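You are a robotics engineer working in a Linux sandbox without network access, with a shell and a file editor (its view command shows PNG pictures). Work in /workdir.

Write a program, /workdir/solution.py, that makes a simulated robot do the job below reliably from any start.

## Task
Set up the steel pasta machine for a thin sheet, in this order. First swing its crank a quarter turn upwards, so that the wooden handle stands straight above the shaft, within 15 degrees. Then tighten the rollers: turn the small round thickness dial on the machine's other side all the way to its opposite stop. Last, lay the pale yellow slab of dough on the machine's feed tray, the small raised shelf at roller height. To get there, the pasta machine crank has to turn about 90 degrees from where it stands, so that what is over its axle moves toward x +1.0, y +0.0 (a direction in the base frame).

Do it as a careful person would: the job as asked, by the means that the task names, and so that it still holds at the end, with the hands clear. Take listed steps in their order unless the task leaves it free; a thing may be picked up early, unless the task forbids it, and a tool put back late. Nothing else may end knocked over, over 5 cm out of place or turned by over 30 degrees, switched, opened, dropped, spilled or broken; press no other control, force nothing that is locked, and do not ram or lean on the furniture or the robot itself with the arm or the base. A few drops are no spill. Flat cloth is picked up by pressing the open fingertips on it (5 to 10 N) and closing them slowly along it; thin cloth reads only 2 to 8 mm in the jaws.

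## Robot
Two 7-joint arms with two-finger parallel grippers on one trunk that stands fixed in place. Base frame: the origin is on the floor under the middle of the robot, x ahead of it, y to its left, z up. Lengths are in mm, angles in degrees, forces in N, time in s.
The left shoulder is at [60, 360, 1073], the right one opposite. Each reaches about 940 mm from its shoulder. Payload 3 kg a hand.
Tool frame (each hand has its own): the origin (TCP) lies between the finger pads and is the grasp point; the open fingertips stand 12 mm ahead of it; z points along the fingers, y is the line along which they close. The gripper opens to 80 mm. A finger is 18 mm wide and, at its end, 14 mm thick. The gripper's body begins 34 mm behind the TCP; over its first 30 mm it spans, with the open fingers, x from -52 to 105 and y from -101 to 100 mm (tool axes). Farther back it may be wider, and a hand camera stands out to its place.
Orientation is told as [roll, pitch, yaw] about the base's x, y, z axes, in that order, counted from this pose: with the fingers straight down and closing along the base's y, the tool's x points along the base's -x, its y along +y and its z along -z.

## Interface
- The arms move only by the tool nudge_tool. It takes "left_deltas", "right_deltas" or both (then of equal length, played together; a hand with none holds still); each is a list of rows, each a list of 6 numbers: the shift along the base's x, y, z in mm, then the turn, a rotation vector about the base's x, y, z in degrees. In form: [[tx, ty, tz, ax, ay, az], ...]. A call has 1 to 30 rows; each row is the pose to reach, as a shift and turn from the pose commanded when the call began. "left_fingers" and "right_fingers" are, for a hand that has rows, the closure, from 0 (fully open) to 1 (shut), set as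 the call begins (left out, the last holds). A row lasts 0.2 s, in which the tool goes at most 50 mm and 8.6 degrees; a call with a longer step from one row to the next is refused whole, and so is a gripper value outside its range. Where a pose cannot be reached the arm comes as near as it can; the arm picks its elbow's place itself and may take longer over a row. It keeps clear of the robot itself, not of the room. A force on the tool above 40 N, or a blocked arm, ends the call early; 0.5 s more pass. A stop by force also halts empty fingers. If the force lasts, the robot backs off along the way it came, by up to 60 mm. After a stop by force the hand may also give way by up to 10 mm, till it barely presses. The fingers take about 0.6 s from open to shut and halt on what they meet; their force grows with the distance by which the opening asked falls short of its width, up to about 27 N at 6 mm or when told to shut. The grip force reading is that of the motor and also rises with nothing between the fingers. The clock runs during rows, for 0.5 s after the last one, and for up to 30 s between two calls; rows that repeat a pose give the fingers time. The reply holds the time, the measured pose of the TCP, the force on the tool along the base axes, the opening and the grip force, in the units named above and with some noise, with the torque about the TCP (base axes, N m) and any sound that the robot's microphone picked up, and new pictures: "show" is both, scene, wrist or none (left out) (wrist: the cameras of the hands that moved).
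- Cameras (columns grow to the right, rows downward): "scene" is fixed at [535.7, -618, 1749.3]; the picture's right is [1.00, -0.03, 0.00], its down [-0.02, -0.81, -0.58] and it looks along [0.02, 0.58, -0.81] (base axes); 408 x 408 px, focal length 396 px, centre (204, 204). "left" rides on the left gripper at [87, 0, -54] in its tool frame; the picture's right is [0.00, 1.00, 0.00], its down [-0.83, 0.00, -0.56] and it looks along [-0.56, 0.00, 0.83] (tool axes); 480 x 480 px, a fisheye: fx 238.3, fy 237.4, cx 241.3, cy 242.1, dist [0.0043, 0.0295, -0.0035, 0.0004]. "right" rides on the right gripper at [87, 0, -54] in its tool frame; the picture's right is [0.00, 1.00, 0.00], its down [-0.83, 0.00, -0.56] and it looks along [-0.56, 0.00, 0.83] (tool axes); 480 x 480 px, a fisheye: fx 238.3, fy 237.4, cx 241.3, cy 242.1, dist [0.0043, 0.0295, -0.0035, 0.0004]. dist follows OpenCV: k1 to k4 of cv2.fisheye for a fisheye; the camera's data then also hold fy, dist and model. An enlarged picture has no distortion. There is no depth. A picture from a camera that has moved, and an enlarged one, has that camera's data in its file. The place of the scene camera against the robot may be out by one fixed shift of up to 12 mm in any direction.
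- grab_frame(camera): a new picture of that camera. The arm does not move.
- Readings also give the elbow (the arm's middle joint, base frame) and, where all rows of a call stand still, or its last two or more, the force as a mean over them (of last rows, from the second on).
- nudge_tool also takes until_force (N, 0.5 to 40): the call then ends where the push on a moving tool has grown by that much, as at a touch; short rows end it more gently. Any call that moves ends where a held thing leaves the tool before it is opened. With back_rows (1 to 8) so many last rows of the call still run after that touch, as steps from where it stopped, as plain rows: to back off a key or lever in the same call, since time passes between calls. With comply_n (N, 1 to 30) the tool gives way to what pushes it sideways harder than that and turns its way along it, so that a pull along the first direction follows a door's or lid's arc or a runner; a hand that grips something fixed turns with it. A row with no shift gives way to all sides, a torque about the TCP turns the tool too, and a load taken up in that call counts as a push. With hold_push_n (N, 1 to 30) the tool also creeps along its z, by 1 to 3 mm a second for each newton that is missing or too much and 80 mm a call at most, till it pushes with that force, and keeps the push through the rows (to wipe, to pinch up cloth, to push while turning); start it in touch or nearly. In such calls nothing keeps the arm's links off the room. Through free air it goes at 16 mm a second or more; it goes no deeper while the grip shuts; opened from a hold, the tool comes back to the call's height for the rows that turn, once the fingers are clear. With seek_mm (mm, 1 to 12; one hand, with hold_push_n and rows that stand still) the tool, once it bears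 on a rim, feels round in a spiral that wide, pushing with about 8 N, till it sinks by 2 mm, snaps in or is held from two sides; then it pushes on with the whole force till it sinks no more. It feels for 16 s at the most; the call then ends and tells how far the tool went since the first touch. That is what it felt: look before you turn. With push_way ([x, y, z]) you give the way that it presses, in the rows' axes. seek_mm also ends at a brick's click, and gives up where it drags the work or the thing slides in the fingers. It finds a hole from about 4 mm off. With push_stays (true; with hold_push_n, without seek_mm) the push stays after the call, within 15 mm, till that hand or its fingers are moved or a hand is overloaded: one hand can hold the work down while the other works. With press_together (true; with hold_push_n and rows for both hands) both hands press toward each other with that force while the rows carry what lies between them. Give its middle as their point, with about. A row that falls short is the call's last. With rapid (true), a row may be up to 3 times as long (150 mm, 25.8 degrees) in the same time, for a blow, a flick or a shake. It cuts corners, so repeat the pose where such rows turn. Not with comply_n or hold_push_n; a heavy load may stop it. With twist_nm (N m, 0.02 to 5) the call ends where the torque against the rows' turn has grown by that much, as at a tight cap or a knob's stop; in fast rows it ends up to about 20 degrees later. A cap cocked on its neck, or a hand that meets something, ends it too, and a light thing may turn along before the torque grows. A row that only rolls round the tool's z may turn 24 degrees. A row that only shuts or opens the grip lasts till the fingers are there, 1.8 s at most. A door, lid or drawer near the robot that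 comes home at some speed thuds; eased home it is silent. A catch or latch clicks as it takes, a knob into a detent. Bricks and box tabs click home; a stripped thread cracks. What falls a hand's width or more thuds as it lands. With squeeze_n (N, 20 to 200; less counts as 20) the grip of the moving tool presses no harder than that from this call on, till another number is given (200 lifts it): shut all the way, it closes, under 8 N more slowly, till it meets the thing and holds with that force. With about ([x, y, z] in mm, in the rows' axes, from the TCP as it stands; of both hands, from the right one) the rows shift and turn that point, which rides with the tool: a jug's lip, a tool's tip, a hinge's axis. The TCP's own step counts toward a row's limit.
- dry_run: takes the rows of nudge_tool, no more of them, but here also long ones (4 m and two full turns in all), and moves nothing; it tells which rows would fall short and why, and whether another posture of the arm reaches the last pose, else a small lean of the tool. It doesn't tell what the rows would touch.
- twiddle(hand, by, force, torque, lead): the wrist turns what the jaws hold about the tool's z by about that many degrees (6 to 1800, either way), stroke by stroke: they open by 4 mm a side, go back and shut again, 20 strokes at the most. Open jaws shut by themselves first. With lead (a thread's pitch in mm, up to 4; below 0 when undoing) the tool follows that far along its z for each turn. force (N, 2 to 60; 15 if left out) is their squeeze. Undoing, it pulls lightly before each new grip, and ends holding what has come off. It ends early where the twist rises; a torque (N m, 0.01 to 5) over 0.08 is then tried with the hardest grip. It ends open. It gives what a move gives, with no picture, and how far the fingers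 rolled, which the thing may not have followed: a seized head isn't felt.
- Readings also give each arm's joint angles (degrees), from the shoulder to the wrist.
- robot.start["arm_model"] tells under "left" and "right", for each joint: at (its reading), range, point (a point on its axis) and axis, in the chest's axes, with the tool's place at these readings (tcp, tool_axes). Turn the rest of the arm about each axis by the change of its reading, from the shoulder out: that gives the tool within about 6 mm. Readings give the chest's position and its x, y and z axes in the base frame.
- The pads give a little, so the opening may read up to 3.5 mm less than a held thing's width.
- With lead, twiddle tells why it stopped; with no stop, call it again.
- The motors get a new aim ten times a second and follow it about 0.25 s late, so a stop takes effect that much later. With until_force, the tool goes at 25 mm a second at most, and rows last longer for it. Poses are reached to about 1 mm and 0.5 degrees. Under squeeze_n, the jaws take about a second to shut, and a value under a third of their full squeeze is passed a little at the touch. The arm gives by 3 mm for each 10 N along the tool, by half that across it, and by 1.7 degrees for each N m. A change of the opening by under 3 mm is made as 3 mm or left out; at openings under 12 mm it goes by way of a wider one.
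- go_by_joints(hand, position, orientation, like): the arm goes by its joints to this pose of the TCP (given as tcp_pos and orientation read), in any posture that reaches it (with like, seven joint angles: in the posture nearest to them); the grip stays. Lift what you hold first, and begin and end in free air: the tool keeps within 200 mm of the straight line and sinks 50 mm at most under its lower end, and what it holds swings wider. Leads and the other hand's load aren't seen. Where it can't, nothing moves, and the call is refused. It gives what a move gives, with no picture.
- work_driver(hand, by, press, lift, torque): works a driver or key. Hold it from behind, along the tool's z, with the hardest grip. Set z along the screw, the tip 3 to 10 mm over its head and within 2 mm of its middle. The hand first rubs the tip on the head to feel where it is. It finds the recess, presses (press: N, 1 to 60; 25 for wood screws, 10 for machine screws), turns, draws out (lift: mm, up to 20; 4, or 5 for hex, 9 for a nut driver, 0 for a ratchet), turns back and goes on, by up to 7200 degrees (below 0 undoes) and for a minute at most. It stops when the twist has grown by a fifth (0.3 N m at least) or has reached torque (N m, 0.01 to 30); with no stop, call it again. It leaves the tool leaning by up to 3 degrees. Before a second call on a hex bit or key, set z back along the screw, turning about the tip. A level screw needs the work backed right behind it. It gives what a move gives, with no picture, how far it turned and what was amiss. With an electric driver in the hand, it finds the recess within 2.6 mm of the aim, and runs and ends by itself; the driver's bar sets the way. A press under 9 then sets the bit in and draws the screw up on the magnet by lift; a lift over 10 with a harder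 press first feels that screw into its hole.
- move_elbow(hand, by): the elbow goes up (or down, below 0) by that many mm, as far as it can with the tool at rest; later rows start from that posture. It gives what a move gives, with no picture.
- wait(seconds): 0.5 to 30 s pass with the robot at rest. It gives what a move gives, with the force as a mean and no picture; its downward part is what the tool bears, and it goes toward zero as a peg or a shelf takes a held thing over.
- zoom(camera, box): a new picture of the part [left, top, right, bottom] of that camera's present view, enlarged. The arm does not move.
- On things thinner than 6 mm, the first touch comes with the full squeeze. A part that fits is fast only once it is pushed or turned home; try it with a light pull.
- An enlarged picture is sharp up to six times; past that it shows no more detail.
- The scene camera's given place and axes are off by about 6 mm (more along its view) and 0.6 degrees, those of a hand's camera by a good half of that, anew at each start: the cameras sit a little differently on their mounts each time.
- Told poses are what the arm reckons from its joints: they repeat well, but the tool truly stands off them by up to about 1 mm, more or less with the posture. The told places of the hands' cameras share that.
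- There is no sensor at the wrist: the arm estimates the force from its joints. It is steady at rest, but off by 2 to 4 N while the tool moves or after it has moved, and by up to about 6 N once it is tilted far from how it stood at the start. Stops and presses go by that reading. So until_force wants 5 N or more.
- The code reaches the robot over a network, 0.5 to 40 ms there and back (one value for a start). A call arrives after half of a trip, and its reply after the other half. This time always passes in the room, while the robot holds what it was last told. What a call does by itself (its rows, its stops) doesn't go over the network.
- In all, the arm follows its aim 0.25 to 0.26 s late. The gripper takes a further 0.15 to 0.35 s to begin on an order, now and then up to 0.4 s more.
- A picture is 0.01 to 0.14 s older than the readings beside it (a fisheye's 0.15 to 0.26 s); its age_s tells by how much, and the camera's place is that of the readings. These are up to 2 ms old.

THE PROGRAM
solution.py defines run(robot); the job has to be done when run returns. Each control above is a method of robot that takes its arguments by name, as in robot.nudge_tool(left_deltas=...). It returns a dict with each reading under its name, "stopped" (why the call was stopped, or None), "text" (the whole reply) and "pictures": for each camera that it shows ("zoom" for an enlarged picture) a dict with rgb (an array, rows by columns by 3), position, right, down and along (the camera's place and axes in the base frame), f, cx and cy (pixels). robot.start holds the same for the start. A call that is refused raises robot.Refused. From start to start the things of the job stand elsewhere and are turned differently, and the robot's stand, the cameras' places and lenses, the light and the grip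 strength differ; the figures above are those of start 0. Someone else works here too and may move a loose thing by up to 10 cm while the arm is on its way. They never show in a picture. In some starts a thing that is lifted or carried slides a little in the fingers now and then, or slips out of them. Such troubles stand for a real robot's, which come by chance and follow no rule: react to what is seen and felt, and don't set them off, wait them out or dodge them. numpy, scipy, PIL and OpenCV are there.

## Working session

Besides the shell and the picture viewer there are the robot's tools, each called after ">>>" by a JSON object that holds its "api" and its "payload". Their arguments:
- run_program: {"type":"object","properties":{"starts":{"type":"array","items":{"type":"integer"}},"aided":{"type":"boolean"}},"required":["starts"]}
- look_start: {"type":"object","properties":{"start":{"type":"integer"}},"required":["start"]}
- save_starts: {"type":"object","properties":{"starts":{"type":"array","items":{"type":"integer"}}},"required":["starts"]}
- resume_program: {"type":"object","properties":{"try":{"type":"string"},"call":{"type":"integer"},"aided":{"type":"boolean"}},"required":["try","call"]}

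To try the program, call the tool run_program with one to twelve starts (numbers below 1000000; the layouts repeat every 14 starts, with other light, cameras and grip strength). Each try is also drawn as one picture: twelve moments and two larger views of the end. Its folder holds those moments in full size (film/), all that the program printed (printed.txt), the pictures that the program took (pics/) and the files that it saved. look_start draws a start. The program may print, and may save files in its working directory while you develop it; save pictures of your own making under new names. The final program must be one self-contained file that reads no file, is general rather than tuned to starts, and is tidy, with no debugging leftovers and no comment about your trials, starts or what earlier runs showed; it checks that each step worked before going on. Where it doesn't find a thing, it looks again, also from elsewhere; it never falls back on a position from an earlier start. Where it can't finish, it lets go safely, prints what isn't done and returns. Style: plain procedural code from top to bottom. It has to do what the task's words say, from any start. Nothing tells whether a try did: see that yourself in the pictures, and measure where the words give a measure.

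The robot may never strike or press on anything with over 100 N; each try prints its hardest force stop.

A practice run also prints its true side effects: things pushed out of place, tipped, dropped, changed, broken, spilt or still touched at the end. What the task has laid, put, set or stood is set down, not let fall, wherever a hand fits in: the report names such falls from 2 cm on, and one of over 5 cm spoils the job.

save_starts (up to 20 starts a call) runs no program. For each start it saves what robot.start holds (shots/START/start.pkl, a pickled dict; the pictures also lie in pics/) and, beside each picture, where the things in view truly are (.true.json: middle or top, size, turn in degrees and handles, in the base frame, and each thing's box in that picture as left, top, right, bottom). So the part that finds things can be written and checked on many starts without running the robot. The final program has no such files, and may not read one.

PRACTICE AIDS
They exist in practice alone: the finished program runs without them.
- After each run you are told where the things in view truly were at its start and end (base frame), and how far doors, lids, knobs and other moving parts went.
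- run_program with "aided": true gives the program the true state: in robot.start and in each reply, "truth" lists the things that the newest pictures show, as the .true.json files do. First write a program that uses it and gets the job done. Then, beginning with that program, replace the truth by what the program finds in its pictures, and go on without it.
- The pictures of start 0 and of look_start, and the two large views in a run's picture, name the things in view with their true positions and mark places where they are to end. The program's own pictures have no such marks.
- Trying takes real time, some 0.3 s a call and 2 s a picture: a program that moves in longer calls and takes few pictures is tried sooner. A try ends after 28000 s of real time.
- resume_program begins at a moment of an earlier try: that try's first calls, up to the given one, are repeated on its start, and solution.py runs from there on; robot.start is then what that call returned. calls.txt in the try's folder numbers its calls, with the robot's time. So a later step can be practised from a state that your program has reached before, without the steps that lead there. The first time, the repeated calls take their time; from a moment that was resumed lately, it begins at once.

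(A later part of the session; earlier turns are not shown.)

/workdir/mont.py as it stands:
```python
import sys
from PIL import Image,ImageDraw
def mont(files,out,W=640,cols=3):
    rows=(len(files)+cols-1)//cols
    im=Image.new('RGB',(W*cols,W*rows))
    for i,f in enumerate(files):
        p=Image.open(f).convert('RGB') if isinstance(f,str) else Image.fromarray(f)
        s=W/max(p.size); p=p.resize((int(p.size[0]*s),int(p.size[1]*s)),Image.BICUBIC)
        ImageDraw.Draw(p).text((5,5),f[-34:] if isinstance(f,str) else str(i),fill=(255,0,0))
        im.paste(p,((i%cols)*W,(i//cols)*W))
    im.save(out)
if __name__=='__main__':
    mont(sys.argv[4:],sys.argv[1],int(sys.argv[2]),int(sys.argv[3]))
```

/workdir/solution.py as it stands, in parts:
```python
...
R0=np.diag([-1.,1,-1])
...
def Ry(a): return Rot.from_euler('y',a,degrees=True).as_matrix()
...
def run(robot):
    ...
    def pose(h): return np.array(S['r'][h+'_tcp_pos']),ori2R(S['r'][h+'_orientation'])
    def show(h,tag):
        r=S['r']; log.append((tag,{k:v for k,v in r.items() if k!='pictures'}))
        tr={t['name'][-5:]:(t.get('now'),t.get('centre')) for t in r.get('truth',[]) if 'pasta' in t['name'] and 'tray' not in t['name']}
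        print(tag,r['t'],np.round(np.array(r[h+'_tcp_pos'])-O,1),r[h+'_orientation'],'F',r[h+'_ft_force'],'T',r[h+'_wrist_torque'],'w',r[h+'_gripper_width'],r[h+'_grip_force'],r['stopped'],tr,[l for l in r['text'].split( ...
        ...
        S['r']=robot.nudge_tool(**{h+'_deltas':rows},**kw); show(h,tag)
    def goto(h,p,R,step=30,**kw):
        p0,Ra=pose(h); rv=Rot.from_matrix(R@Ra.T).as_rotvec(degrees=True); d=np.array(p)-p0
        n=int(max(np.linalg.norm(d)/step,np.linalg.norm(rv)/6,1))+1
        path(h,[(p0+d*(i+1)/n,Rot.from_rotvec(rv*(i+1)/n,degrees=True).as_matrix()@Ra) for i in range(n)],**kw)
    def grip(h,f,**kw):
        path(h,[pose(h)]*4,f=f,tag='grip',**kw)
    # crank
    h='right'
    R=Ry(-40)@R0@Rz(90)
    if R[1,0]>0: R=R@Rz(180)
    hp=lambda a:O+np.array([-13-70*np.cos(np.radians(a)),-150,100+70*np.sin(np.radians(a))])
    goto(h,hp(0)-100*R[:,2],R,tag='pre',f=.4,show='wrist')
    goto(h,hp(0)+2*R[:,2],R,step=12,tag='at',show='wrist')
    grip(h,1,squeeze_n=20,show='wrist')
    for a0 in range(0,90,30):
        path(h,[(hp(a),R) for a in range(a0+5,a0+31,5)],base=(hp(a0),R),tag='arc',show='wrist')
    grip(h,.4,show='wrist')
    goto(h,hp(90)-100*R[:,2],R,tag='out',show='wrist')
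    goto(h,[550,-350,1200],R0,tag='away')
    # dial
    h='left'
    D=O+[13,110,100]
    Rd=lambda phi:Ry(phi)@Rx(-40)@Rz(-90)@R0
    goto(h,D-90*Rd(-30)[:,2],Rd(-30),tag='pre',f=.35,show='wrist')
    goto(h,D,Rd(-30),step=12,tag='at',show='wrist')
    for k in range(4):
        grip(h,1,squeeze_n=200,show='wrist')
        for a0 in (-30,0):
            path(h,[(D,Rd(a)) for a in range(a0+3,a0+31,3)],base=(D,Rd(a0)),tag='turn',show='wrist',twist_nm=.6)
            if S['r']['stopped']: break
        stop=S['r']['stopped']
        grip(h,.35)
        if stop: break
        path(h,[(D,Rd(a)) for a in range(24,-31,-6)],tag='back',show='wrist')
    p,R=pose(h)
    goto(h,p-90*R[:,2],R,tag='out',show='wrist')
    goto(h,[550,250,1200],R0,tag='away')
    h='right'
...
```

>>> {"api": "run_program", "payload": {"starts": [0], "aided": true}}

```text
start 0: the program ran to its end; ended at 108 s after 48 calls; force stops 0; side effects: none; picture: runs/004_start0/film.png
truly, at the start (base frame, mm): pasta machine crank middle [717.0, -64.0, 980.0], turned to 90.0 degrees (shut 0.0, open 360.0); pasta machine thickness dial middle [762.0, -6.0, 980.0], turned to 180.0 degrees (shut 0.0, open 180.0); slab of pasta dough middle [685.0, -400.0, 899.0], turned 180.0 degrees; pasta machine feed tray top [797.0, -20.0, 1012.0], turned -90.0 degrees; pasta machine middle [692.0, -20.0, 952.0], turned -90.0 degrees
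truly, at the end (base frame, mm): pasta machine crank middle [739.0, -66.0, 1000.0], turned to 173.5 degrees (shut 0.0, open 360.0); pasta machine thickness dial middle [766.0, -7.0, 980.0], turned to -0.0 degrees (shut 0.0, open 180.0); slab of pasta dough middle [635.0, -436.0, 899.0], turned 178.0 degrees; pasta machine feed tray top [800.0, -20.0, 1012.0], turned -88.0 degrees; pasta machine middle [695.0, -23.0, 952.0], turned -88.0 degrees; jug of rice middle [917.0, -217.0, 930.0], turned 90.0 degrees; radicchio leaf middle [705.0, 326.0, 892.0], turned 30.0 degrees; salad plate middle [680.0, 370.0, 889.0], turned 180.0 degrees; radicchio leaf middle [705.0, 413.0, 892.0], turned 150.0 degrees; salad spinner crank middle [1040.0, 290.0, 1065.0], turned to 0.0 degrees (shut 0.0, open 360.0)
truly, parts that move: pasta machine crank turns from 0 (shut) to 360 (open) degrees: 90 at the start, 89.8 to 173.5 on the way, 173.5 at the end; pasta machine thickness dial turns from 0 (shut) to 180 (open) degrees: 180 at the start, -0 to 180 on the way, -0 at the end; bench tool unit top drawer slides from 0 (shut) to 560 (open) mm: 0 at the start, 0 to 0 on the way, 0 at the end; kitchen scale tare button slides from 0 (shut) to 2 (open) mm: -0 at the start, -0 to -0 on the way, -0 at the end; salad spinner crank turns from 0 (shut) to 360 (open) degrees: 0 at the start, 0 to 0 on the way, 0 at the end; salad spinner lid turns from 0 (shut) to 100 (open) degrees: -0 at the start, -0 to -0 on the way, -0 at the end; salad spinner basket turns from 0 (shut) to 360 (open) degrees: 0 at the start, 0 to 0 on the way, 0 at the end
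 93.5 [ -64.8 -380.5   27.8] [0.0, -24.5, 0.0] F [2.0, -1.1, -0.2] T [0.07, 0.19, -0.08] w 58.8 0.1 None {'crank': (173.2, [738.0, -68.0, 1000.0]), ' dial': (-0.0, [766.0, -9.0, 980.0]), 'dough': (None, [635.0, -436.0, 899.0]), 'chine': (None, [695.0, -25.0, 952.0])} []
grip 94.9 [ -64.8 -380.5   27.8] [0.0, -24.6, 0.0] F [2.1, -1.1, -0.1] T [0.07, 0.19, -0.05] w 55.7 0.0 None {'crank': (173.2, [738.0, -68.0, 1000.0]), ' dial': (-0.0, [766.0, -9.0, 980.0]), 'dough': (None, [635.0, -436.0, 899.0]), 'chine': (None, [695.0, -25.0, 952.0])} []
grip 96.2 [ -64.8 -380.5   27.8] [0.0, -24.5, 0.0] F [2.1, -1.2, -0.3] T [0.09, 0.19, -0.07] w 52.8 0.0 None {'crank': (173.2, [738.0, -68.0, 1000.0]), ' dial': (-0.0, [766.0, -9.0, 980.0]), 'dough': (None, [635.0, -436.0, 899.0]), 'chine': (None, [695.0, -25.0, 952.0])} []
lift 98.0 [ -65.3 -380.7  198.1] [0.1, -25.0, -0.1] F [0.9, -0.8, -0.9] T [0.19, 0.06, -0.02] w 52.8 0.1 None {'crank': (173.2, [738.0, -68.0, 1000.0]), ' dial': (-0.0, [766.0, -9.0, 980.0]), 'dough': (None, [635.0, -436.0, 899.0]), 'chine': (None, [695.0, -25.0, 952.0])} []
carry 101.3 [ 47.9   0.  189.3] [0.0, -25.0, -0.1] F [1.6, -0.7, -0.5] T [0.19, 0.17, 0.09] w 52.8 0.1 None {'crank': (173.5, [739.0, -66.0, 1000.0]), ' dial': (-0.0, [766.0, -7.0, 980.0]), 'dough': (None, [635.0, -436.0, 899.0]), 'chine': (None, [695.0, -23.0, 952.0])} []
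low 102.3 [ 48.7   0.4 156.7] [0.0, -25.1, -0.1] F [1.9, -0.6, 0.4] T [0.15, 0.29, -0.01] w 52.8 0.1 None {'crank': (173.5, [739.0, -66.0, 1000.0]), ' dial': (-0.0, [766.0, -7.0, 980.0]), 'dough': (None, [635.0, -436.0, 899.0]), 'chine': (None, [695.0, -23.0, 952.0])} []
touch 104.2 [ 4.750e+01 -1.000e-01  1.468e+02] [0.0, -25.2, -0.1] F [1.6, -0.2, 5.1] T [0.11, 0.37, 0.05] w 52.8 0.1 None {'crank': (173.5, [739.0, -66.0, 1000.0]), ' dial': (-0.0, [766.0, -7.0, 980.0]), 'dough': (None, [635.0, -436.0, 899.0]), 'chine': (None, [695.0, -23.0, 952.0])} []
grip 106.4 [ 4.740e+01 -1.000e-01  1.468e+02] [0.0, -25.1, -0.1] F [1.2, -0.3, 0.5] T [0.19, 0.31, 0.06] w 79.7 0.1 None {'crank': (173.5, [739.0, -66.0, 1000.0]), ' dial': (-0.0, [766.0, -7.0, 980.0]), 'dough': (None, [635.0, -436.0, 899.0]), 'chine': (None, [695.0, -23.0, 952.0])} []
up 107.9 [1.000e-01 1.000e-01 2.468e+02] [0.0, -25.1, -0.1] F [0.7, 0.1, 0.4] T [0.11, 0.19, -0.04] w 79.7 0.1 None {'crank': (173.5, [739.0, -66.0, 1000.0]), ' dial': (-0.0, [766.0, -7.0, 980.0]), 'dough': (None, [635.0, -436.0, 899.0]), 'chine': (None, [695.0, -23.0, 952.0])} []
```

```bash
cd /workdir; cut -c1-235 runs/004_start0/printed.txt | sed "s/'crank'/c/;s/' dial'/d/;s/'dough'.*//" | head -42; ls runs/004_start0/pics | grep png | tr '\n' ' '
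```

```text
pre 4.0 [-147.3 -150.   177.1] [-40.2, 0.3, 90.2] F [2.4, 0.6, 0.9] T [0.01, 0.4, -0.01] w 48.0 0.1 None {c: (90.0, [717.0, -64.0, 980.0]), d: (180.0, [762.0, -6.0, 980.0]), 
at 6.3 [ -82.  -150.3   97.5] [-40.0, -0.2, 89.9] F [1.1, -0.7, 1.8] T [0.02, 0.39, 0.06] w 48.0 0.1 None {c: (90.0, [717.0, -64.0, 980.0]), d: (180.0, [762.0, -6.0, 980.0]), 
grip 8.7 [ -81.6 -149.4   97.7] [-40.0, -0.2, 90.0] F [1.0, 0.0, 1.9] T [0.03, 0.45, 0.05] w 21.8 16.1 None {c: (89.8, [717.0, -64.0, 980.0]), d: (180.0, [762.0, -6.0, 980.0]), 
arc 10.4 [ -73.4 -150.9  131.1] [-39.7, 0.1, 90.4] F [-3.7, -3.0, -4.3] T [-0.03, 0.39, 0.19] w 22.1 16.9 None {c: (115.8, [721.0, -65.0, 989.0]), d: (180.0, [764.0, -6.0, 980.0]), 
arc 12.2 [ -48.3 -150.7  158.4] [-39.7, 0.0, 90.5] F [-5.2, -1.5, -2.1] T [-0.14, 0.44, 0.2] w 22.1 16.9 None {c: (144.4, [730.0, -65.0, 996.0]), d: (180.0, [765.0, -6.0, 980.0]), 
arc 13.9 [ -13.3 -149.3  168.1] [-39.8, 0.0, 90.6] F [-5.1, -1.2, -1.0] T [-0.09, 0.38, 0.27] w 22.1 16.4 None {c: (173.3, [739.0, -65.0, 1000.0]), d: (180.0, [765.0, -6.0, 980.0]), 
grip 16.5 [ -13.3 -149.3  168.1] [-39.8, 0.2, 90.9] F [0.6, -0.2, 0.0] T [0.02, 0.21, -0.05] w 47.8 0.1 None {c: (173.3, [739.0, -65.0, 1000.0]), d: (180.0, [765.0, -6.0, 980.0]), 
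out 18.0 [ -75.9 -150.9  246.6] [-40.0, -0.5, 89.1] F [1.8, 1.1, 0.4] T [0.02, 0.38, -0.21] w 47.8 0.0 None {c: (173.3, [739.0, -65.0, 1000.0]), d: (180.0, [765.0, -6.0, 980.0]), 
away 21.8 [-200.1 -329.8  320.4] [0.3, 0.1, -0.3] F [1.5, -0.3, -1.2] T [0.1, 0.24, -0.09] w 47.8 0.1 None {c: (173.3, [739.0, -65.0, 1000.0]), d: (180.0, [765.0, -6.0, 980.0]), 
pre 26.1 [-21.3 168.2 159.7] [36.9, -34.0, -112.7] F [0.3, 1.3, -1.0] T [-0.02, 0.01, -0.09] w 52.1 0.0 None {c: (173.3, [739.0, -65.0, 1000.0]), d: (180.0, [765.0, -6.0, 980.0]), 
at 28.2 [ 13.1 112.3 100.2] [37.3, -33.8, -112.8] F [1.3, 4.3, -1.1] T [0.03, 0.01, -0.06] w 52.1 0.0 None {c: (173.3, [739.0, -65.0, 1000.0]), d: (180.0, [765.0, -6.0, 980.0]), 
grip 30.0 [ 13.3 112.4  99.5] [37.3, -33.7, -112.6] F [4.2, 4.2, -1.7] T [0.07, 0.06, -0.2] w 33.6 26.9 None {c: (173.3, [739.0, -65.0, 1000.0]), d: (180.0, [765.0, -6.0, 980.0]), 
turn 32.5 [ 13.2 112.4  99.5] [0.6, -39.7, -90.2] F [0.8, 5.6, -0.6] T [0.26, 0.05, 0.04] w 33.6 27.6 None {c: (173.3, [739.0, -65.0, 1000.0]), d: (150.6, [765.0, -6.0, 980.0]), 
turn 35.1 [ 13.2 112.   99.6] [-36.9, -33.5, -67.4] F [-5.6, 4.4, 0.3] T [0.32, -0.03, 0.13] w 33.6 27.2 None {c: (173.3, [739.0, -65.0, 1000.0]), d: (120.8, [765.0, -7.0, 981.0]), 
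grip 37.3 [ 13.2 112.   99.6] [-36.8, -33.5, -67.4] F [0.6, 0.9, -0.1] T [0.19, 0.05, -0.03] w 52.6 0.1 None {c: (173.3, [739.0, -65.0, 1000.0]), d: (120.9, [765.0, -7.0, 981.0]), 
back 39.8 [ 13.1 111.7  99.7] [37.3, -33.9, -112.7] F [0.5, 6.4, -1.5] T [-0.06, -0.12, 0.12] w 52.6 0.0 None {c: (173.3, [739.0, -65.0, 1000.0]), d: (120.9, [765.0, -7.0, 981.0]), 
grip 42.0 [ 13.2 111.7 100.1] [37.5, -33.8, -112.9] F [3.0, 6.3, 0.0] T [-0.13, -0.11, -0.02] w 33.6 27.4 None {c: (173.3, [739.0, -66.0, 1000.0]), d: (121.2, [765.0, -7.0, 981.0]), 
turn 44.5 [ 13.2 111.7 100.2] [0.4, -39.9, -90.2] F [0.6, 5.5, 1.4] T [0.22, 0.07, 0.1] w 33.6 27.1 None {c: (173.3, [738.0, -66.0, 1000.0]), d: (91.4, [766.0, -7.0, 981.0]), 
turn 47.1 [ 13.3 111.6 100.1] [-36.8, -34.0, -67.0] F [-0.3, 7.9, 1.8] T [0.34, 0.03, 0.04] w 33.6 26.4 None {c: (173.3, [738.0, -66.0, 1000.0]), d: (62.0, [766.0, -7.0, 981.0]), 
grip 49.2 [ 13.3 111.6 100.1] [-36.9, -34.0, -67.0] F [1.5, 1.3, 0.3] T [0.27, 0.02, 0.01] w 51.6 0.0 None {c: (173.3, [738.0, -66.0, 1000.0]), d: (62.0, [766.0, -7.0, 981.0]), 
back 52.0 [ 12.9 110.5 100. ] [37.0, -33.8, -112.6] F [0.6, 8.1, -1.2] T [-0.06, -0.01, 0.17] w 51.6 0.0 None {c: (173.3, [738.0, -67.0, 1000.0]), d: (62.0, [766.0, -8.0, 981.0]), 
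grip 53.7 [ 13.  110.5 100.3] [37.0, -33.8, -112.6] F [-1.6, 6.8, -1.3] T [-0.04, 0.01, 0.18] w 33.6 26.9 None {c: (173.3, [738.0, -67.0, 1000.0]), d: (61.8, [766.0, -8.0, 981.0]), 
turn 56.3 [ 13.3 110.4 100.4] [0.3, -39.8, -90.0] F [1.6, 6.6, 0.0] T [0.12, 0.02, 0.15] w 33.6 27.4 None {c: (173.3, [738.0, -67.0, 1000.0]), d: (31.9, [766.0, -8.0, 980.0]), 
turn 58.8 [ 13.4 110.1 100.3] [-36.6, -33.9, -67.5] F [2.9, 6.1, 0.3] T [0.3, -0.02, -0.06] w 33.6 27.3 None {c: (173.3, [738.0, -67.0, 1000.0]), d: (2.0, [766.0, -8.0, 980.0]), 
grip 61.0 [ 13.4 110.2 100.4] [-36.7, -33.9, -67.5] F [0.8, 0.7, 0.3] T [0.23, -0.09, -0.05] w 51.6 0.2 None {c: (173.3, [738.0, -67.0, 1000.0]), d: (1.9, [766.0, -8.0, 980.0]), 
back 63.6 [ 12.4 109.8 100.1] [36.7, -33.7, -112.3] F [1.0, 8.4, -1.2] T [-0.13, -0.19, 0.14] w 51.6 0.0 None {c: (173.3, [738.0, -67.0, 1000.0]), d: (1.8, [766.0, -9.0, 980.0]), 
grip 65.4 [ 12.9 109.8 100.2] [36.9, -33.6, -112.5] F [1.4, 6.7, -1.5] T [-0.09, -0.08, 0.16] w 33.6 26.8 None {c: (173.3, [738.0, -67.0, 1000.0]), d: (1.6, [766.0, -9.0, 980.0]), 
turn 69.5 [ 13.9 109.5 103. ] [0.9, -40.2, -90.7] F [1.4, 5.6, 3.4] T [0.16, -0.26, -0.17] w 33.6 26.6 None {c: (173.3, [738.0, -68.0, 1000.0]), d: (-0.0, [766.0, -9.0, 980.0]), 
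turn 72.0 [ 14.7 109.3 102.4] [-36.2, -34.1, -67.7] F [5.2, 5.6, 3.0] T [0.11, -0.26, -0.2] w 33.4 26.8 None {c: (173.3, [738.0, -68.0, 1000.0]), d: (-0.0, [766.0, -9.0, 980.0]), 
grip 74.2 [ 14.7 109.3 102.4] [-36.2, -34.1, -67.7] F [1.2, 1.0, -0.8] T [0.1, 0.08, -0.09] w 52.3 0.1 None {c: (173.2, [738.0, -68.0, 1000.0]), d: (0.0, [766.0, -9.0, 980.0]), 
back 76.9 [ 10.9 109.3  98.2] [36.0, -33.9, -112.1] F [0.4, 6.1, -1.7] T [-0.05, -0.09, 0.03] w 52.3 0.1 None {c: (173.2, [738.0, -68.0, 1000.0]), d: (-0.0, [766.0, -9.0, 980.0]), 
out 78.0 [-23.7 163.9 156.9] [35.9, -34.1, -112.5] F [1.5, 2.2, -1.2] T [-0.02, -0.07, -0.18] w 52.3 0.1 None {c: (173.2, [738.0, -68.0, 1000.0]), d: (-0.0, [766.0, -9.0, 980.0]), 
away 82.4 [-199.7  270.6  320.5] [-0.1, -0.1, 0.2] F [0.3, 0.5, 0.7] T [-0.06, 0.17, -0.03] w 52.3 0.1 None {c: (173.2, [738.0, -68.0, 1000.0]), d: (-0.0, [766.0, -9.0, 980.0]), 
pre 84.7 [ -65.5 -379.5  124.4] [0.0, -25.2, 0.0] F [0.9, 1.3, 0.5] T [0.04, 0.23, -0.02] w 79.7 0.0 None {c: (173.2, [738.0, -68.0, 1000.0]), d: (-0.0, [766.0, -9.0, 980.0]), 
down 86.1 [ -64.5 -380.1   33.9] [-0.1, -25.2, 0.0] F [1.3, -0.7, -0.4] T [0.03, 0.12, 0.0] w 79.7 0.0 None {c: (173.2, [738.0, -68.0, 1000.0]), d: (-0.0, [766.0, -9.0, 980.0]), 
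touch 88.0 [ -64.6 -380.4   25.9] [0.0, -25.1, 0.0] F [1.5, -1.4, 0.2] T [0.09, 0.17, 0.08] w 79.7 0.2 stopped in row 7 (right hand): the force on the tool changed by as much as was asked; the commanded pose now lies on the row's line,
up 88.9 [ -64.8 -380.4   27.8] [0.0, -24.5, 0.0] F [2.0, -1.2, -0.2] T [0.08, 0.17, -0.06] w 79.7 0.1 None {c: (173.2, [738.0, -68.0, 1000.0]), d: (-0.0, [766.0, -9.0, 980.0]), 
grip 90.9 [ -64.8 -380.5   27.8] [0.0, -24.5, 0.0] F [2.0, -1.1, -0.4] T [0.08, 0.17, -0.07] w 65.8 0.1 None {c: (173.2, [738.0, -68.0, 1000.0]), d: (-0.0, [766.0, -9.0, 980.0]), 
grip 92.2 [ -64.8 -380.5   27.8] [0.0, -24.5, 0.0] F [2.1, -1.2, -0.1] T [0.09, 0.18, -0.05] w 61.9 0.1 None {c: (173.2, [738.0, -68.0, 1000.0]), d: (-0.0, [766.0, -9.0, 980.0]), 
grip 93.5 [ -64.8 -380.5   27.8] [0.0, -24.5, 0.0] F [2.0, -1.1, -0.2] T [0.07, 0.19, -0.08] w 58.8 0.1 None {c: (173.2, [738.0, -68.0, 1000.0]), d: (-0.0, [766.0, -9.0, 980.0]), 
grip 94.9 [ -64.8 -380.5   27.8] [0.0, -24.6, 0.0] F [2.1, -1.1, -0.1] T [0.07, 0.19, -0.05] w 55.7 0.0 None {c: (173.2, [738.0, -68.0, 1000.0]), d: (-0.0, [766.0, -9.0, 980.0]), 
grip 96.2 [ -64.8 -380.5   27.8] [0.0, -24.5, 0.0] F [2.1, -1.2, -0.3] T [0.09, 0.19, -0.07] w 52.8 0.0 None {c: (173.2, [738.0, -68.0, 1000.0]), d: (-0.0, [766.0, -9.0, 980.0]), 
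000_left.png 000_right.png 000_scene.png 001_right.png 002_right.png 004_right.png 005_right.png 006_right.png 008_right.png 009_right.png 010_right.png 013_left.png 015_left.png 016_left.png 017_left.png 019_left.png 021_left.png 023_left.png 024_left.png 025_left.png 028_left.png 029_left.png 031_left.png 032_left.png 035_left.png 036_left.png 038_left.png 039_left.png 042_left.png 043_left.png 046_right.png 051_right.png 053_right.png 054_right.png 055_right.png 056_right.png 058_right.png 059_right.png 062_right.png 064_right.png 064_scene.png 
```

View /workdir/runs/004_start0/film.png

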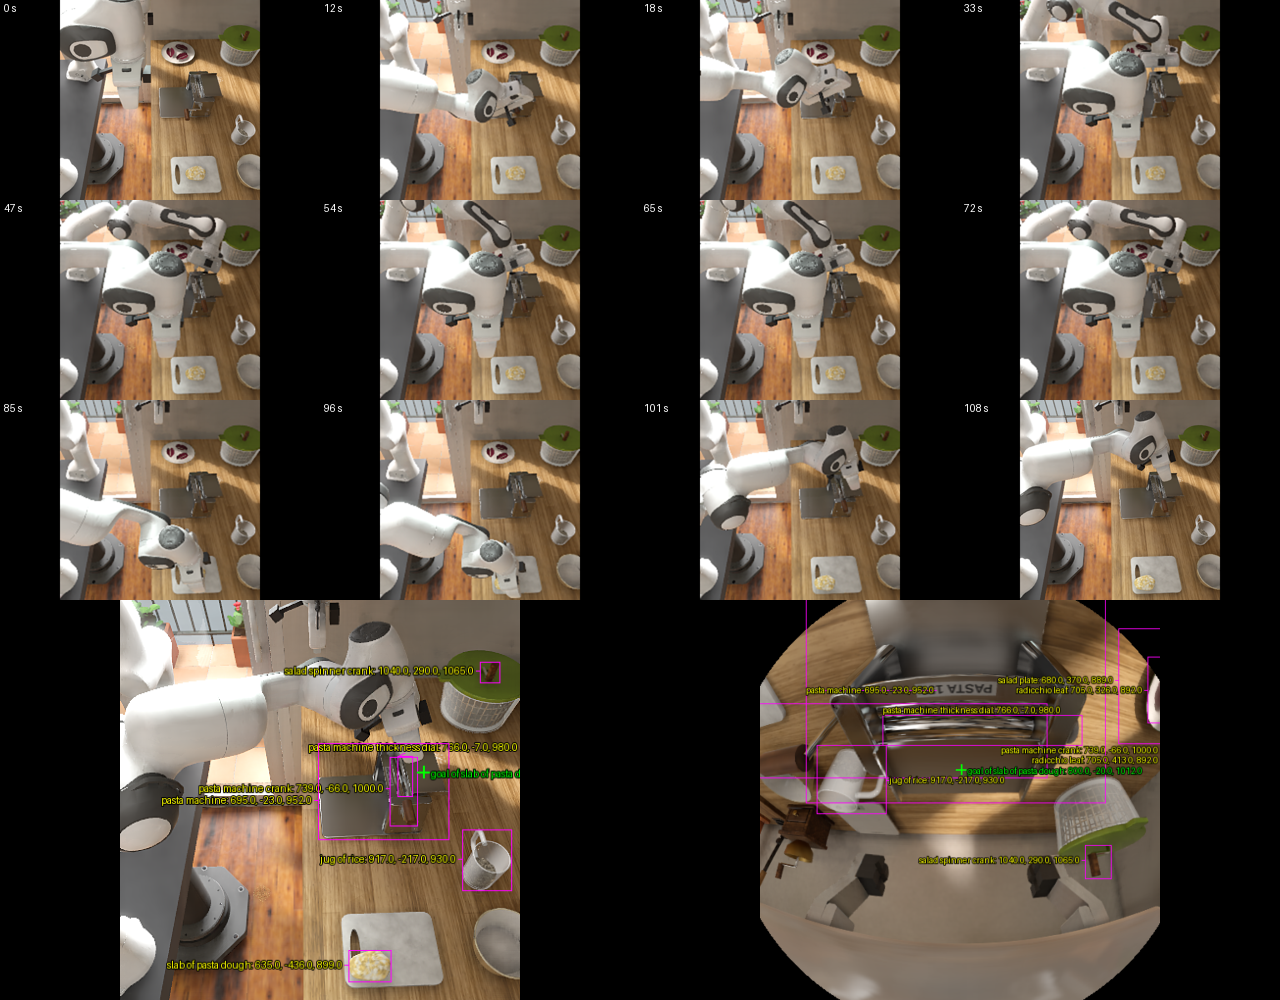

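```bash
cd /workdir; P=runs/004_start0/pics; grep -o "^[a-z]* [0-9.]*\|'dough': (None, \[[^]]*\]" runs/004_start0/printed.txt | paste -s | cut -c1-2500 | tail -c 1500; grep stopped runs/004_start0/printed.txt; python3 mont.py v/a.png 480 4 $P/001_right.png $P/004_right.png $P/008_right.png $P/010_right.png $P/013_left.png $P/015_left.png $P/017_left.png $P/019_left.png $P/029_left.png $P/039_left.png $P/043_left.png $P/046_right.png
```

```text
None, [685.0, -400.0, 899.0]	turn 47.1	'dough': (None, [685.0, -400.0, 899.0]	grip 49.2	'dough': (None, [685.0, -400.0, 899.0]	back 52.0	'dough': (None, [685.0, -400.0, 899.0]	grip 53.7	'dough': (None, [685.0, -400.0, 899.0]	turn 56.3	'dough': (None, [685.0, -400.0, 899.0]	turn 58.8	'dough': (None, [685.0, -400.0, 899.0]	grip 61.0	'dough': (None, [685.0, -400.0, 899.0]	back 63.6	'dough': (None, [685.0, -400.0, 899.0]	grip 65.4	'dough': (None, [685.0, -400.0, 899.0]	turn 69.5	'dough': (None, [685.0, -400.0, 899.0]	turn 72.0	'dough': (None, [685.0, -400.0, 899.0]	grip 74.2	'dough': (None, [685.0, -400.0, 899.0]	back 76.9	'dough': (None, [685.0, -400.0, 899.0]	out 78.0	'dough': (None, [685.0, -400.0, 899.0]	away 82.4	'dough': (None, [685.0, -400.0, 899.0]	pre 84.7	'dough': (None, [685.0, -400.0, 899.0]	down 86.1	'dough': (None, [635.0, -436.0, 899.0]	touch 88.0	'dough': (None, [635.0, -436.0, 899.0]	up 88.9	'dough': (None, [635.0, -436.0, 899.0]	grip 90.9	'dough': (None, [635.0, -436.0, 899.0]	grip 92.2	'dough': (None, [635.0, -436.0, 899.0]	grip 93.5	'dough': (None, [635.0, -436.0, 899.0]	grip 94.9	'dough': (None, [635.0, -436.0, 899.0]	grip 96.2	'dough': (None, [635.0, -436.0, 899.0]	lift 98.0	'dough': (None, [635.0, -436.0, 899.0]	carry 101.3	'dough': (None, [635.0, -436.0, 899.0]	low 102.3	'dough': (None, [635.0, -436.0, 899.0]	touch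 104.2	'dough': (None, [635.0, -436.0, 899.0]	grip 106.4	'dough': (None, [635.0, -436.0, 899.0]	up 107.9	'dough': (None, [635.0, -436.0, 899.0]
touch 88.0 [ -64.6 -380.4   25.9] [0.0, -25.1, 0.0] F [1.5, -1.4, 0.2] T [0.09, 0.17, 0.08] w 79.7 0.2 stopped in row 7 (right hand): the force on the tool changed by as much as was asked; the commanded pose now lies on the row's line, as far along as the tool got {'crank': (173.2, [738.0, -68.0, 1000.0]), ' dial': (-0.0, [766.0, -9.0, 980.0]), 'dough': (None, [635.0, -436.0, 899.0]), 'chine': (None, [695.0, -25.0, 952.0])} []
```

View /workdir/v/a.png

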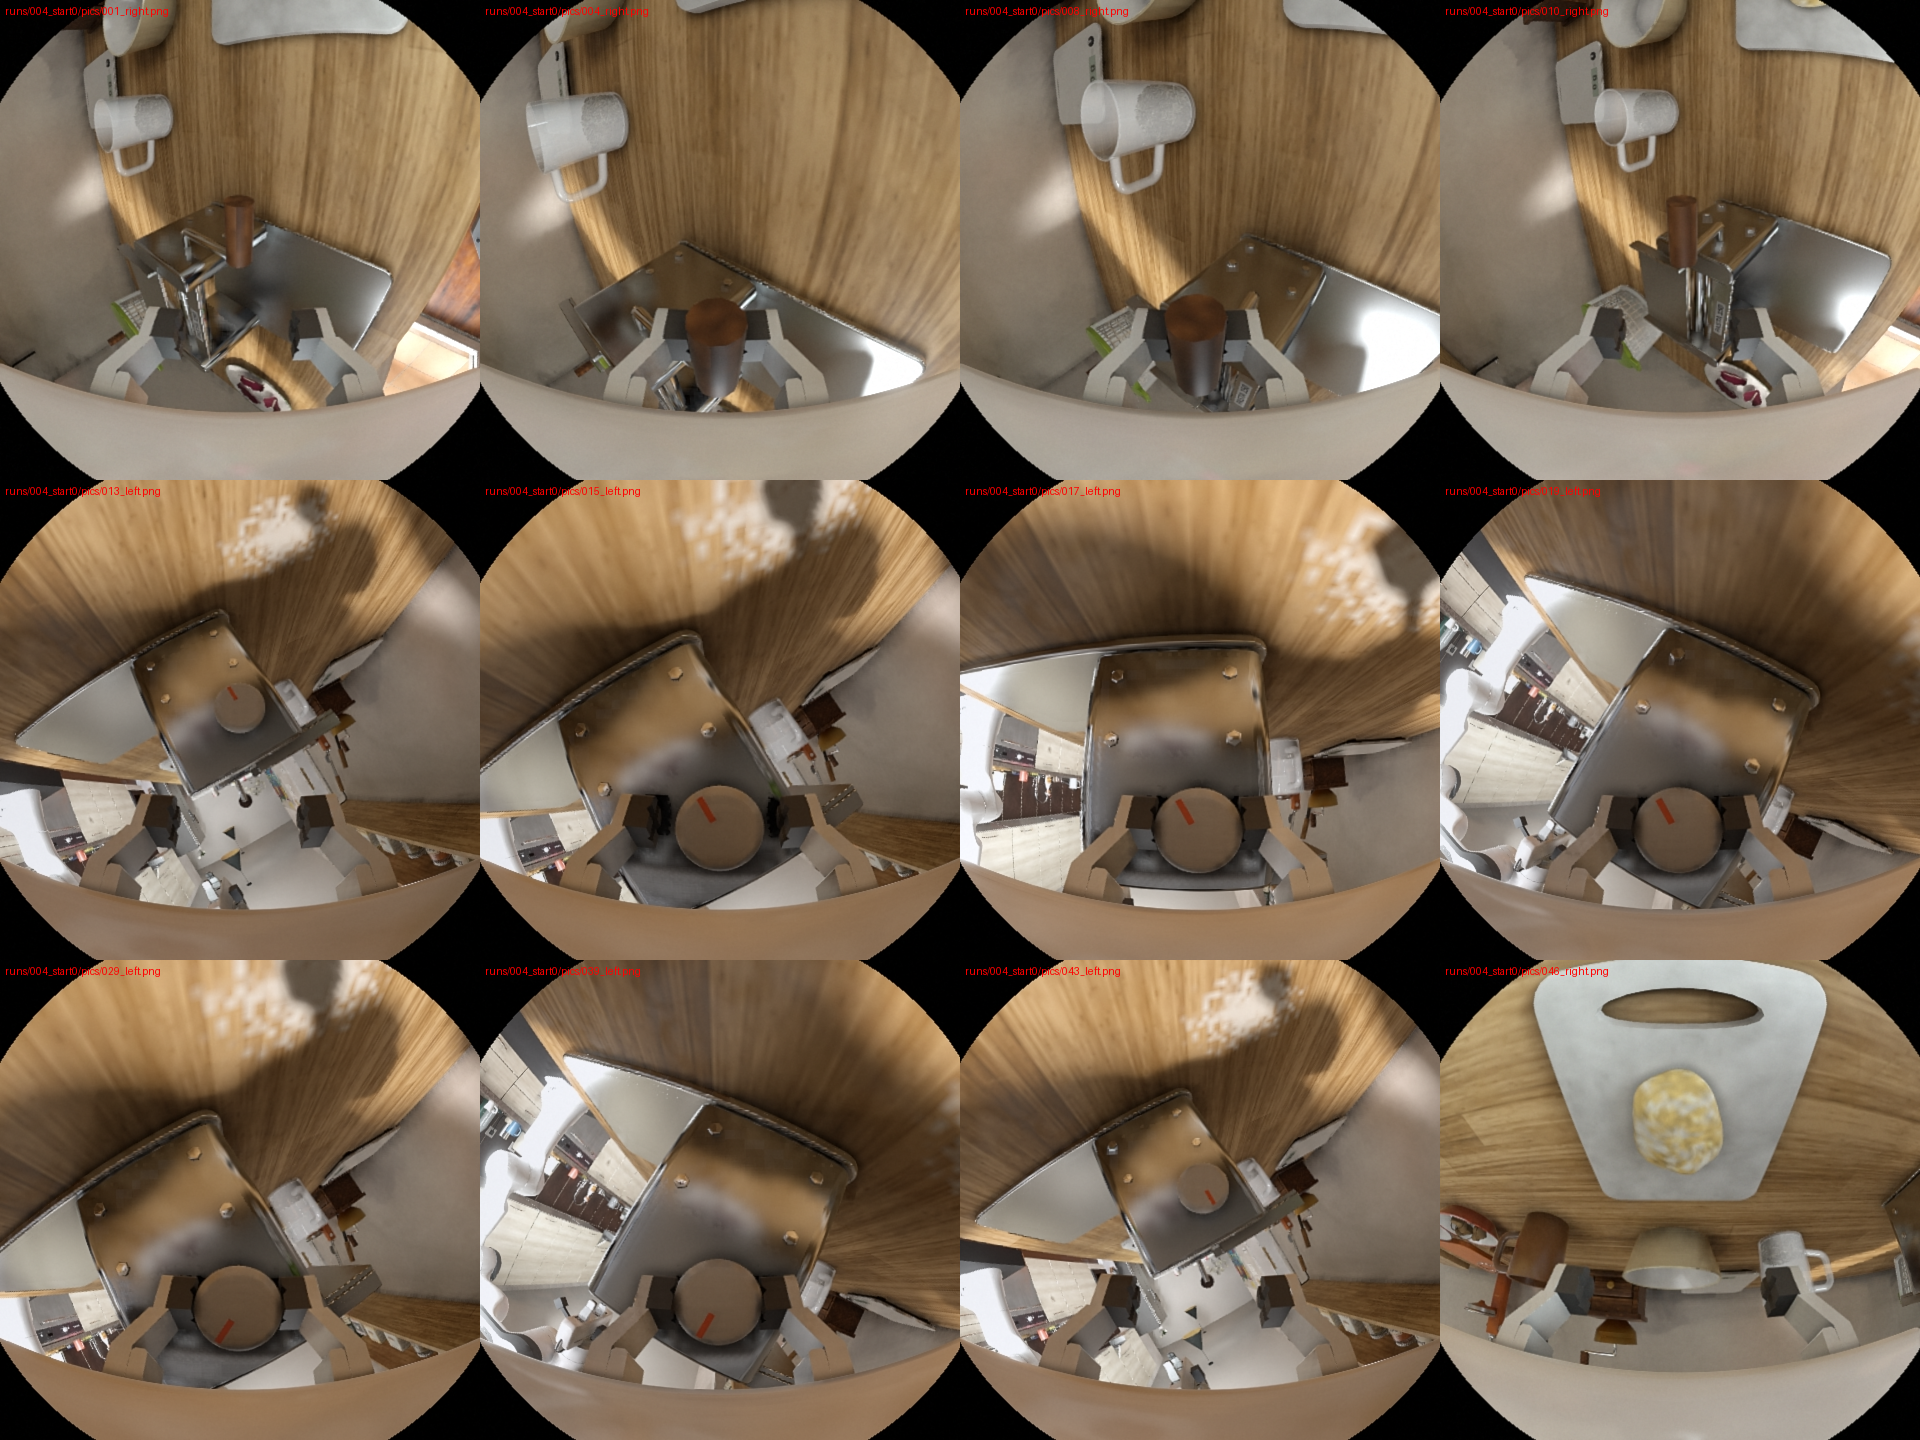

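```bash
cd /workdir; cp solution.py exp1.py; python3 - <<'E'
s=open('exp1.py').read()
i=s.index("    # crank"); 
s=s[:i]+'''    h='right'
    def dough():
        return [t for t in S['r']['truth'] if 'dough' in t['name']][0]
    G=np.array(dough()['centre'])+[0,0,5.];R=Ry(-15)@R0
    O=np.array([t for t in S['r']['truth'] if 'tray' in t['name']][0]['top'])-[47,0,132]
    for dz in (150,110,80,60,45,30,30):
        goto(h,G+[0,0,dz],R,tag='pre',f=0,show='wrist')
        G=np.array(dough()['centre'])+[0,0,5.]
    goto(h,G+[0,0,-8],R,step=2,until_force=6,tag='touch')
    goto(h,pose(h)[0]+[0,0,2],R,tag='up')
    for w in (66,63,60,57,54):
        grip(h,1-w/80,squeeze_n=20)
    p=pose(h)[0]
    goto(h,p+[0,0,100],R,tag='lift',show='wrist')
    goto(h,p+[0,0,195],R,tag='lift',show='wrist')
    q=pose(h)[0]
    for k in (1,2,3,4):
        goto(h,q+(O+[48,0,220]-q)*k/4,R,tag='carry',show='wrist')
    goto(h,O+[48,0,132+p[2]-891+8],R,tag='low')
    goto(h,O+[48,0,132+p[2]-891-6],R,step=2,until_force=5,tag='touch',show='wrist')
    grip(h,0)
    goto(h,O+[0,0,250],R,tag='up',show='both')
'''
s=s.replace("if 'pasta' in t['name'] and 'tray' not in t['name']","if 'dough' in t['name']").replace("t.get('now')","t.get('tilt')")
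open('solution.py','w').write(s)
E
cat > /tmp/a.py <<'E'
import pickle,numpy as np
from scipy.spatial.transform import Rotation as Rot
log=pickle.load(open('runs/004_start0/log.pkl','rb'))
for tag,r in log:
    if tag in('grip',): continue
    print(tag,r['left_joint angles'] if 22<r['t']<83 else r['right_joint angles'],r['left_elbow'] if 22<r['t']<83 else r['right_elbow'])
E
python3 /tmp/a.py
```

```text
pre [6.1, -4.1, 10.0, 137.3, -52.1, 12.6, -26.0] [117.1, -339.8, 1394.1]
at [6.3, 14.5, 6.4, 123.5, -74.3, 9.4, -7.1] [217.0, -332.9, 1358.2]
arc [3.5, 11.8, 10.0, 123.7, -61.0, 11.2, -20.8] [203.1, -336.8, 1366.2]
arc [1.0, 12.6, 13.2, 119.7, -50.9, 13.8, -31.4] [207.0, -339.2, 1364.0]
arc [0.0, 17.0, 14.7, 112.7, -46.8, 16.3, -36.7] [229.0, -338.9, 1351.9]
out [-2.2, 0.7, 18.9, 122.9, -32.6, 20.8, -45.3] [143.0, -336.2, 1388.1]
away [-10.0, -13.1, 9.9, 113.8, 2.6, 79.2, -0.6] [70.1, -347.1, 1398.9]
pre [11.1, 18.1, 3.2, 108.6, 66.7, 34.4, -138.5] [232.0, 321.1, 1348.1]
at [13.7, 30.8, 6.0, 98.2, 68.8, 28.5, -139.6] [283.8, 295.8, 1302.2]
turn [14.9, 38.1, -1.7, 82.1, 47.7, 58.8, -101.7] [312.0, 296.1, 1271.1]
turn [9.1, 62.4, 0.7, 40.0, 43.7, 97.1, -71.5] [374.0, 309.0, 1145.9]
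back [10.6, 31.1, 9.9, 98.4, 66.8, 27.2, -138.8] [286.2, 303.0, 1302.2]
turn [14.1, 38.2, -0.7, 81.9, 47.2, 59.0, -101.4] [312.9, 298.0, 1270.2]
turn [8.7, 61.3, 1.5, 42.1, 43.4, 95.8, -72.0] [373.0, 309.8, 1152.9]
back [9.9, 31.1, 10.8, 98.4, 65.6, 26.9, -138.0] [287.0, 305.0, 1302.0]
turn [13.5, 38.2, 0.3, 81.9, 46.4, 58.6, -100.9] [313.0, 299.0, 1271.1]
turn [8.5, 61.9, 2.3, 41.0, 42.5, 96.2, -71.7] [374.1, 310.1, 1149.0]
back [9.3, 31.2, 11.7, 98.5, 64.6, 26.5, -137.1] [287.0, 306.0, 1302.1]
turn [12.8, 38.1, 1.2, 81.8, 46.3, 58.4, -101.3] [313.0, 301.1, 1271.0]
turn [8.3, 61.7, 3.0, 41.0, 42.0, 95.7, -71.7] [372.9, 310.1, 1150.0]
back [8.8, 31.2, 12.3, 98.7, 63.7, 26.7, -136.2] [287.0, 306.9, 1301.1]
out [4.3, 18.4, 11.2, 108.9, 63.0, 33.0, -136.3] [235.1, 331.0, 1346.9]
away [5.4, -11.0, 6.4, 111.8, 1.4, 79.0, 11.7] [78.9, 348.9, 1399.2]
pre [-11.4, 9.2, 7.7, 126.6, 1.4, 19.1, -5.2] [191.1, -375.0, 1371.9]
down [-10.0, 19.6, 6.1, 128.0, -0.7, 7.3, -4.0] [242.0, -382.8, 1343.0]
touch [-10.0, 20.6, 6.0, 127.9, -0.7, 6.6, -4.0] [247.0, -384.0, 1340.1]
up [-10.0, 20.3, 6.0, 127.6, -0.7, 7.6, -4.1] [245.0, -384.0, 1341.0]
lift [-11.4, 2.9, 7.6, 122.7, 2.6, 29.5, -5.8] [158.0, -368.9, 1385.0]
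carry [19.9, 39.3, 9.9, 68.9, -22.2, 51.4, 37.2] [303.1, -257.0, 1266.0]
low [20.0, 40.5, 9.3, 71.7, -22.9, 47.3, 38.5] [306.9, -256.1, 1260.0]
touch [20.0, 40.6, 9.0, 72.9, -23.3, 45.9, 39.0] [306.9, -256.1, 1260.0]
up [20.3, 27.9, 10.5, 79.0, -21.0, 52.8, 38.4] [261.1, -269.9, 1314.2]
```

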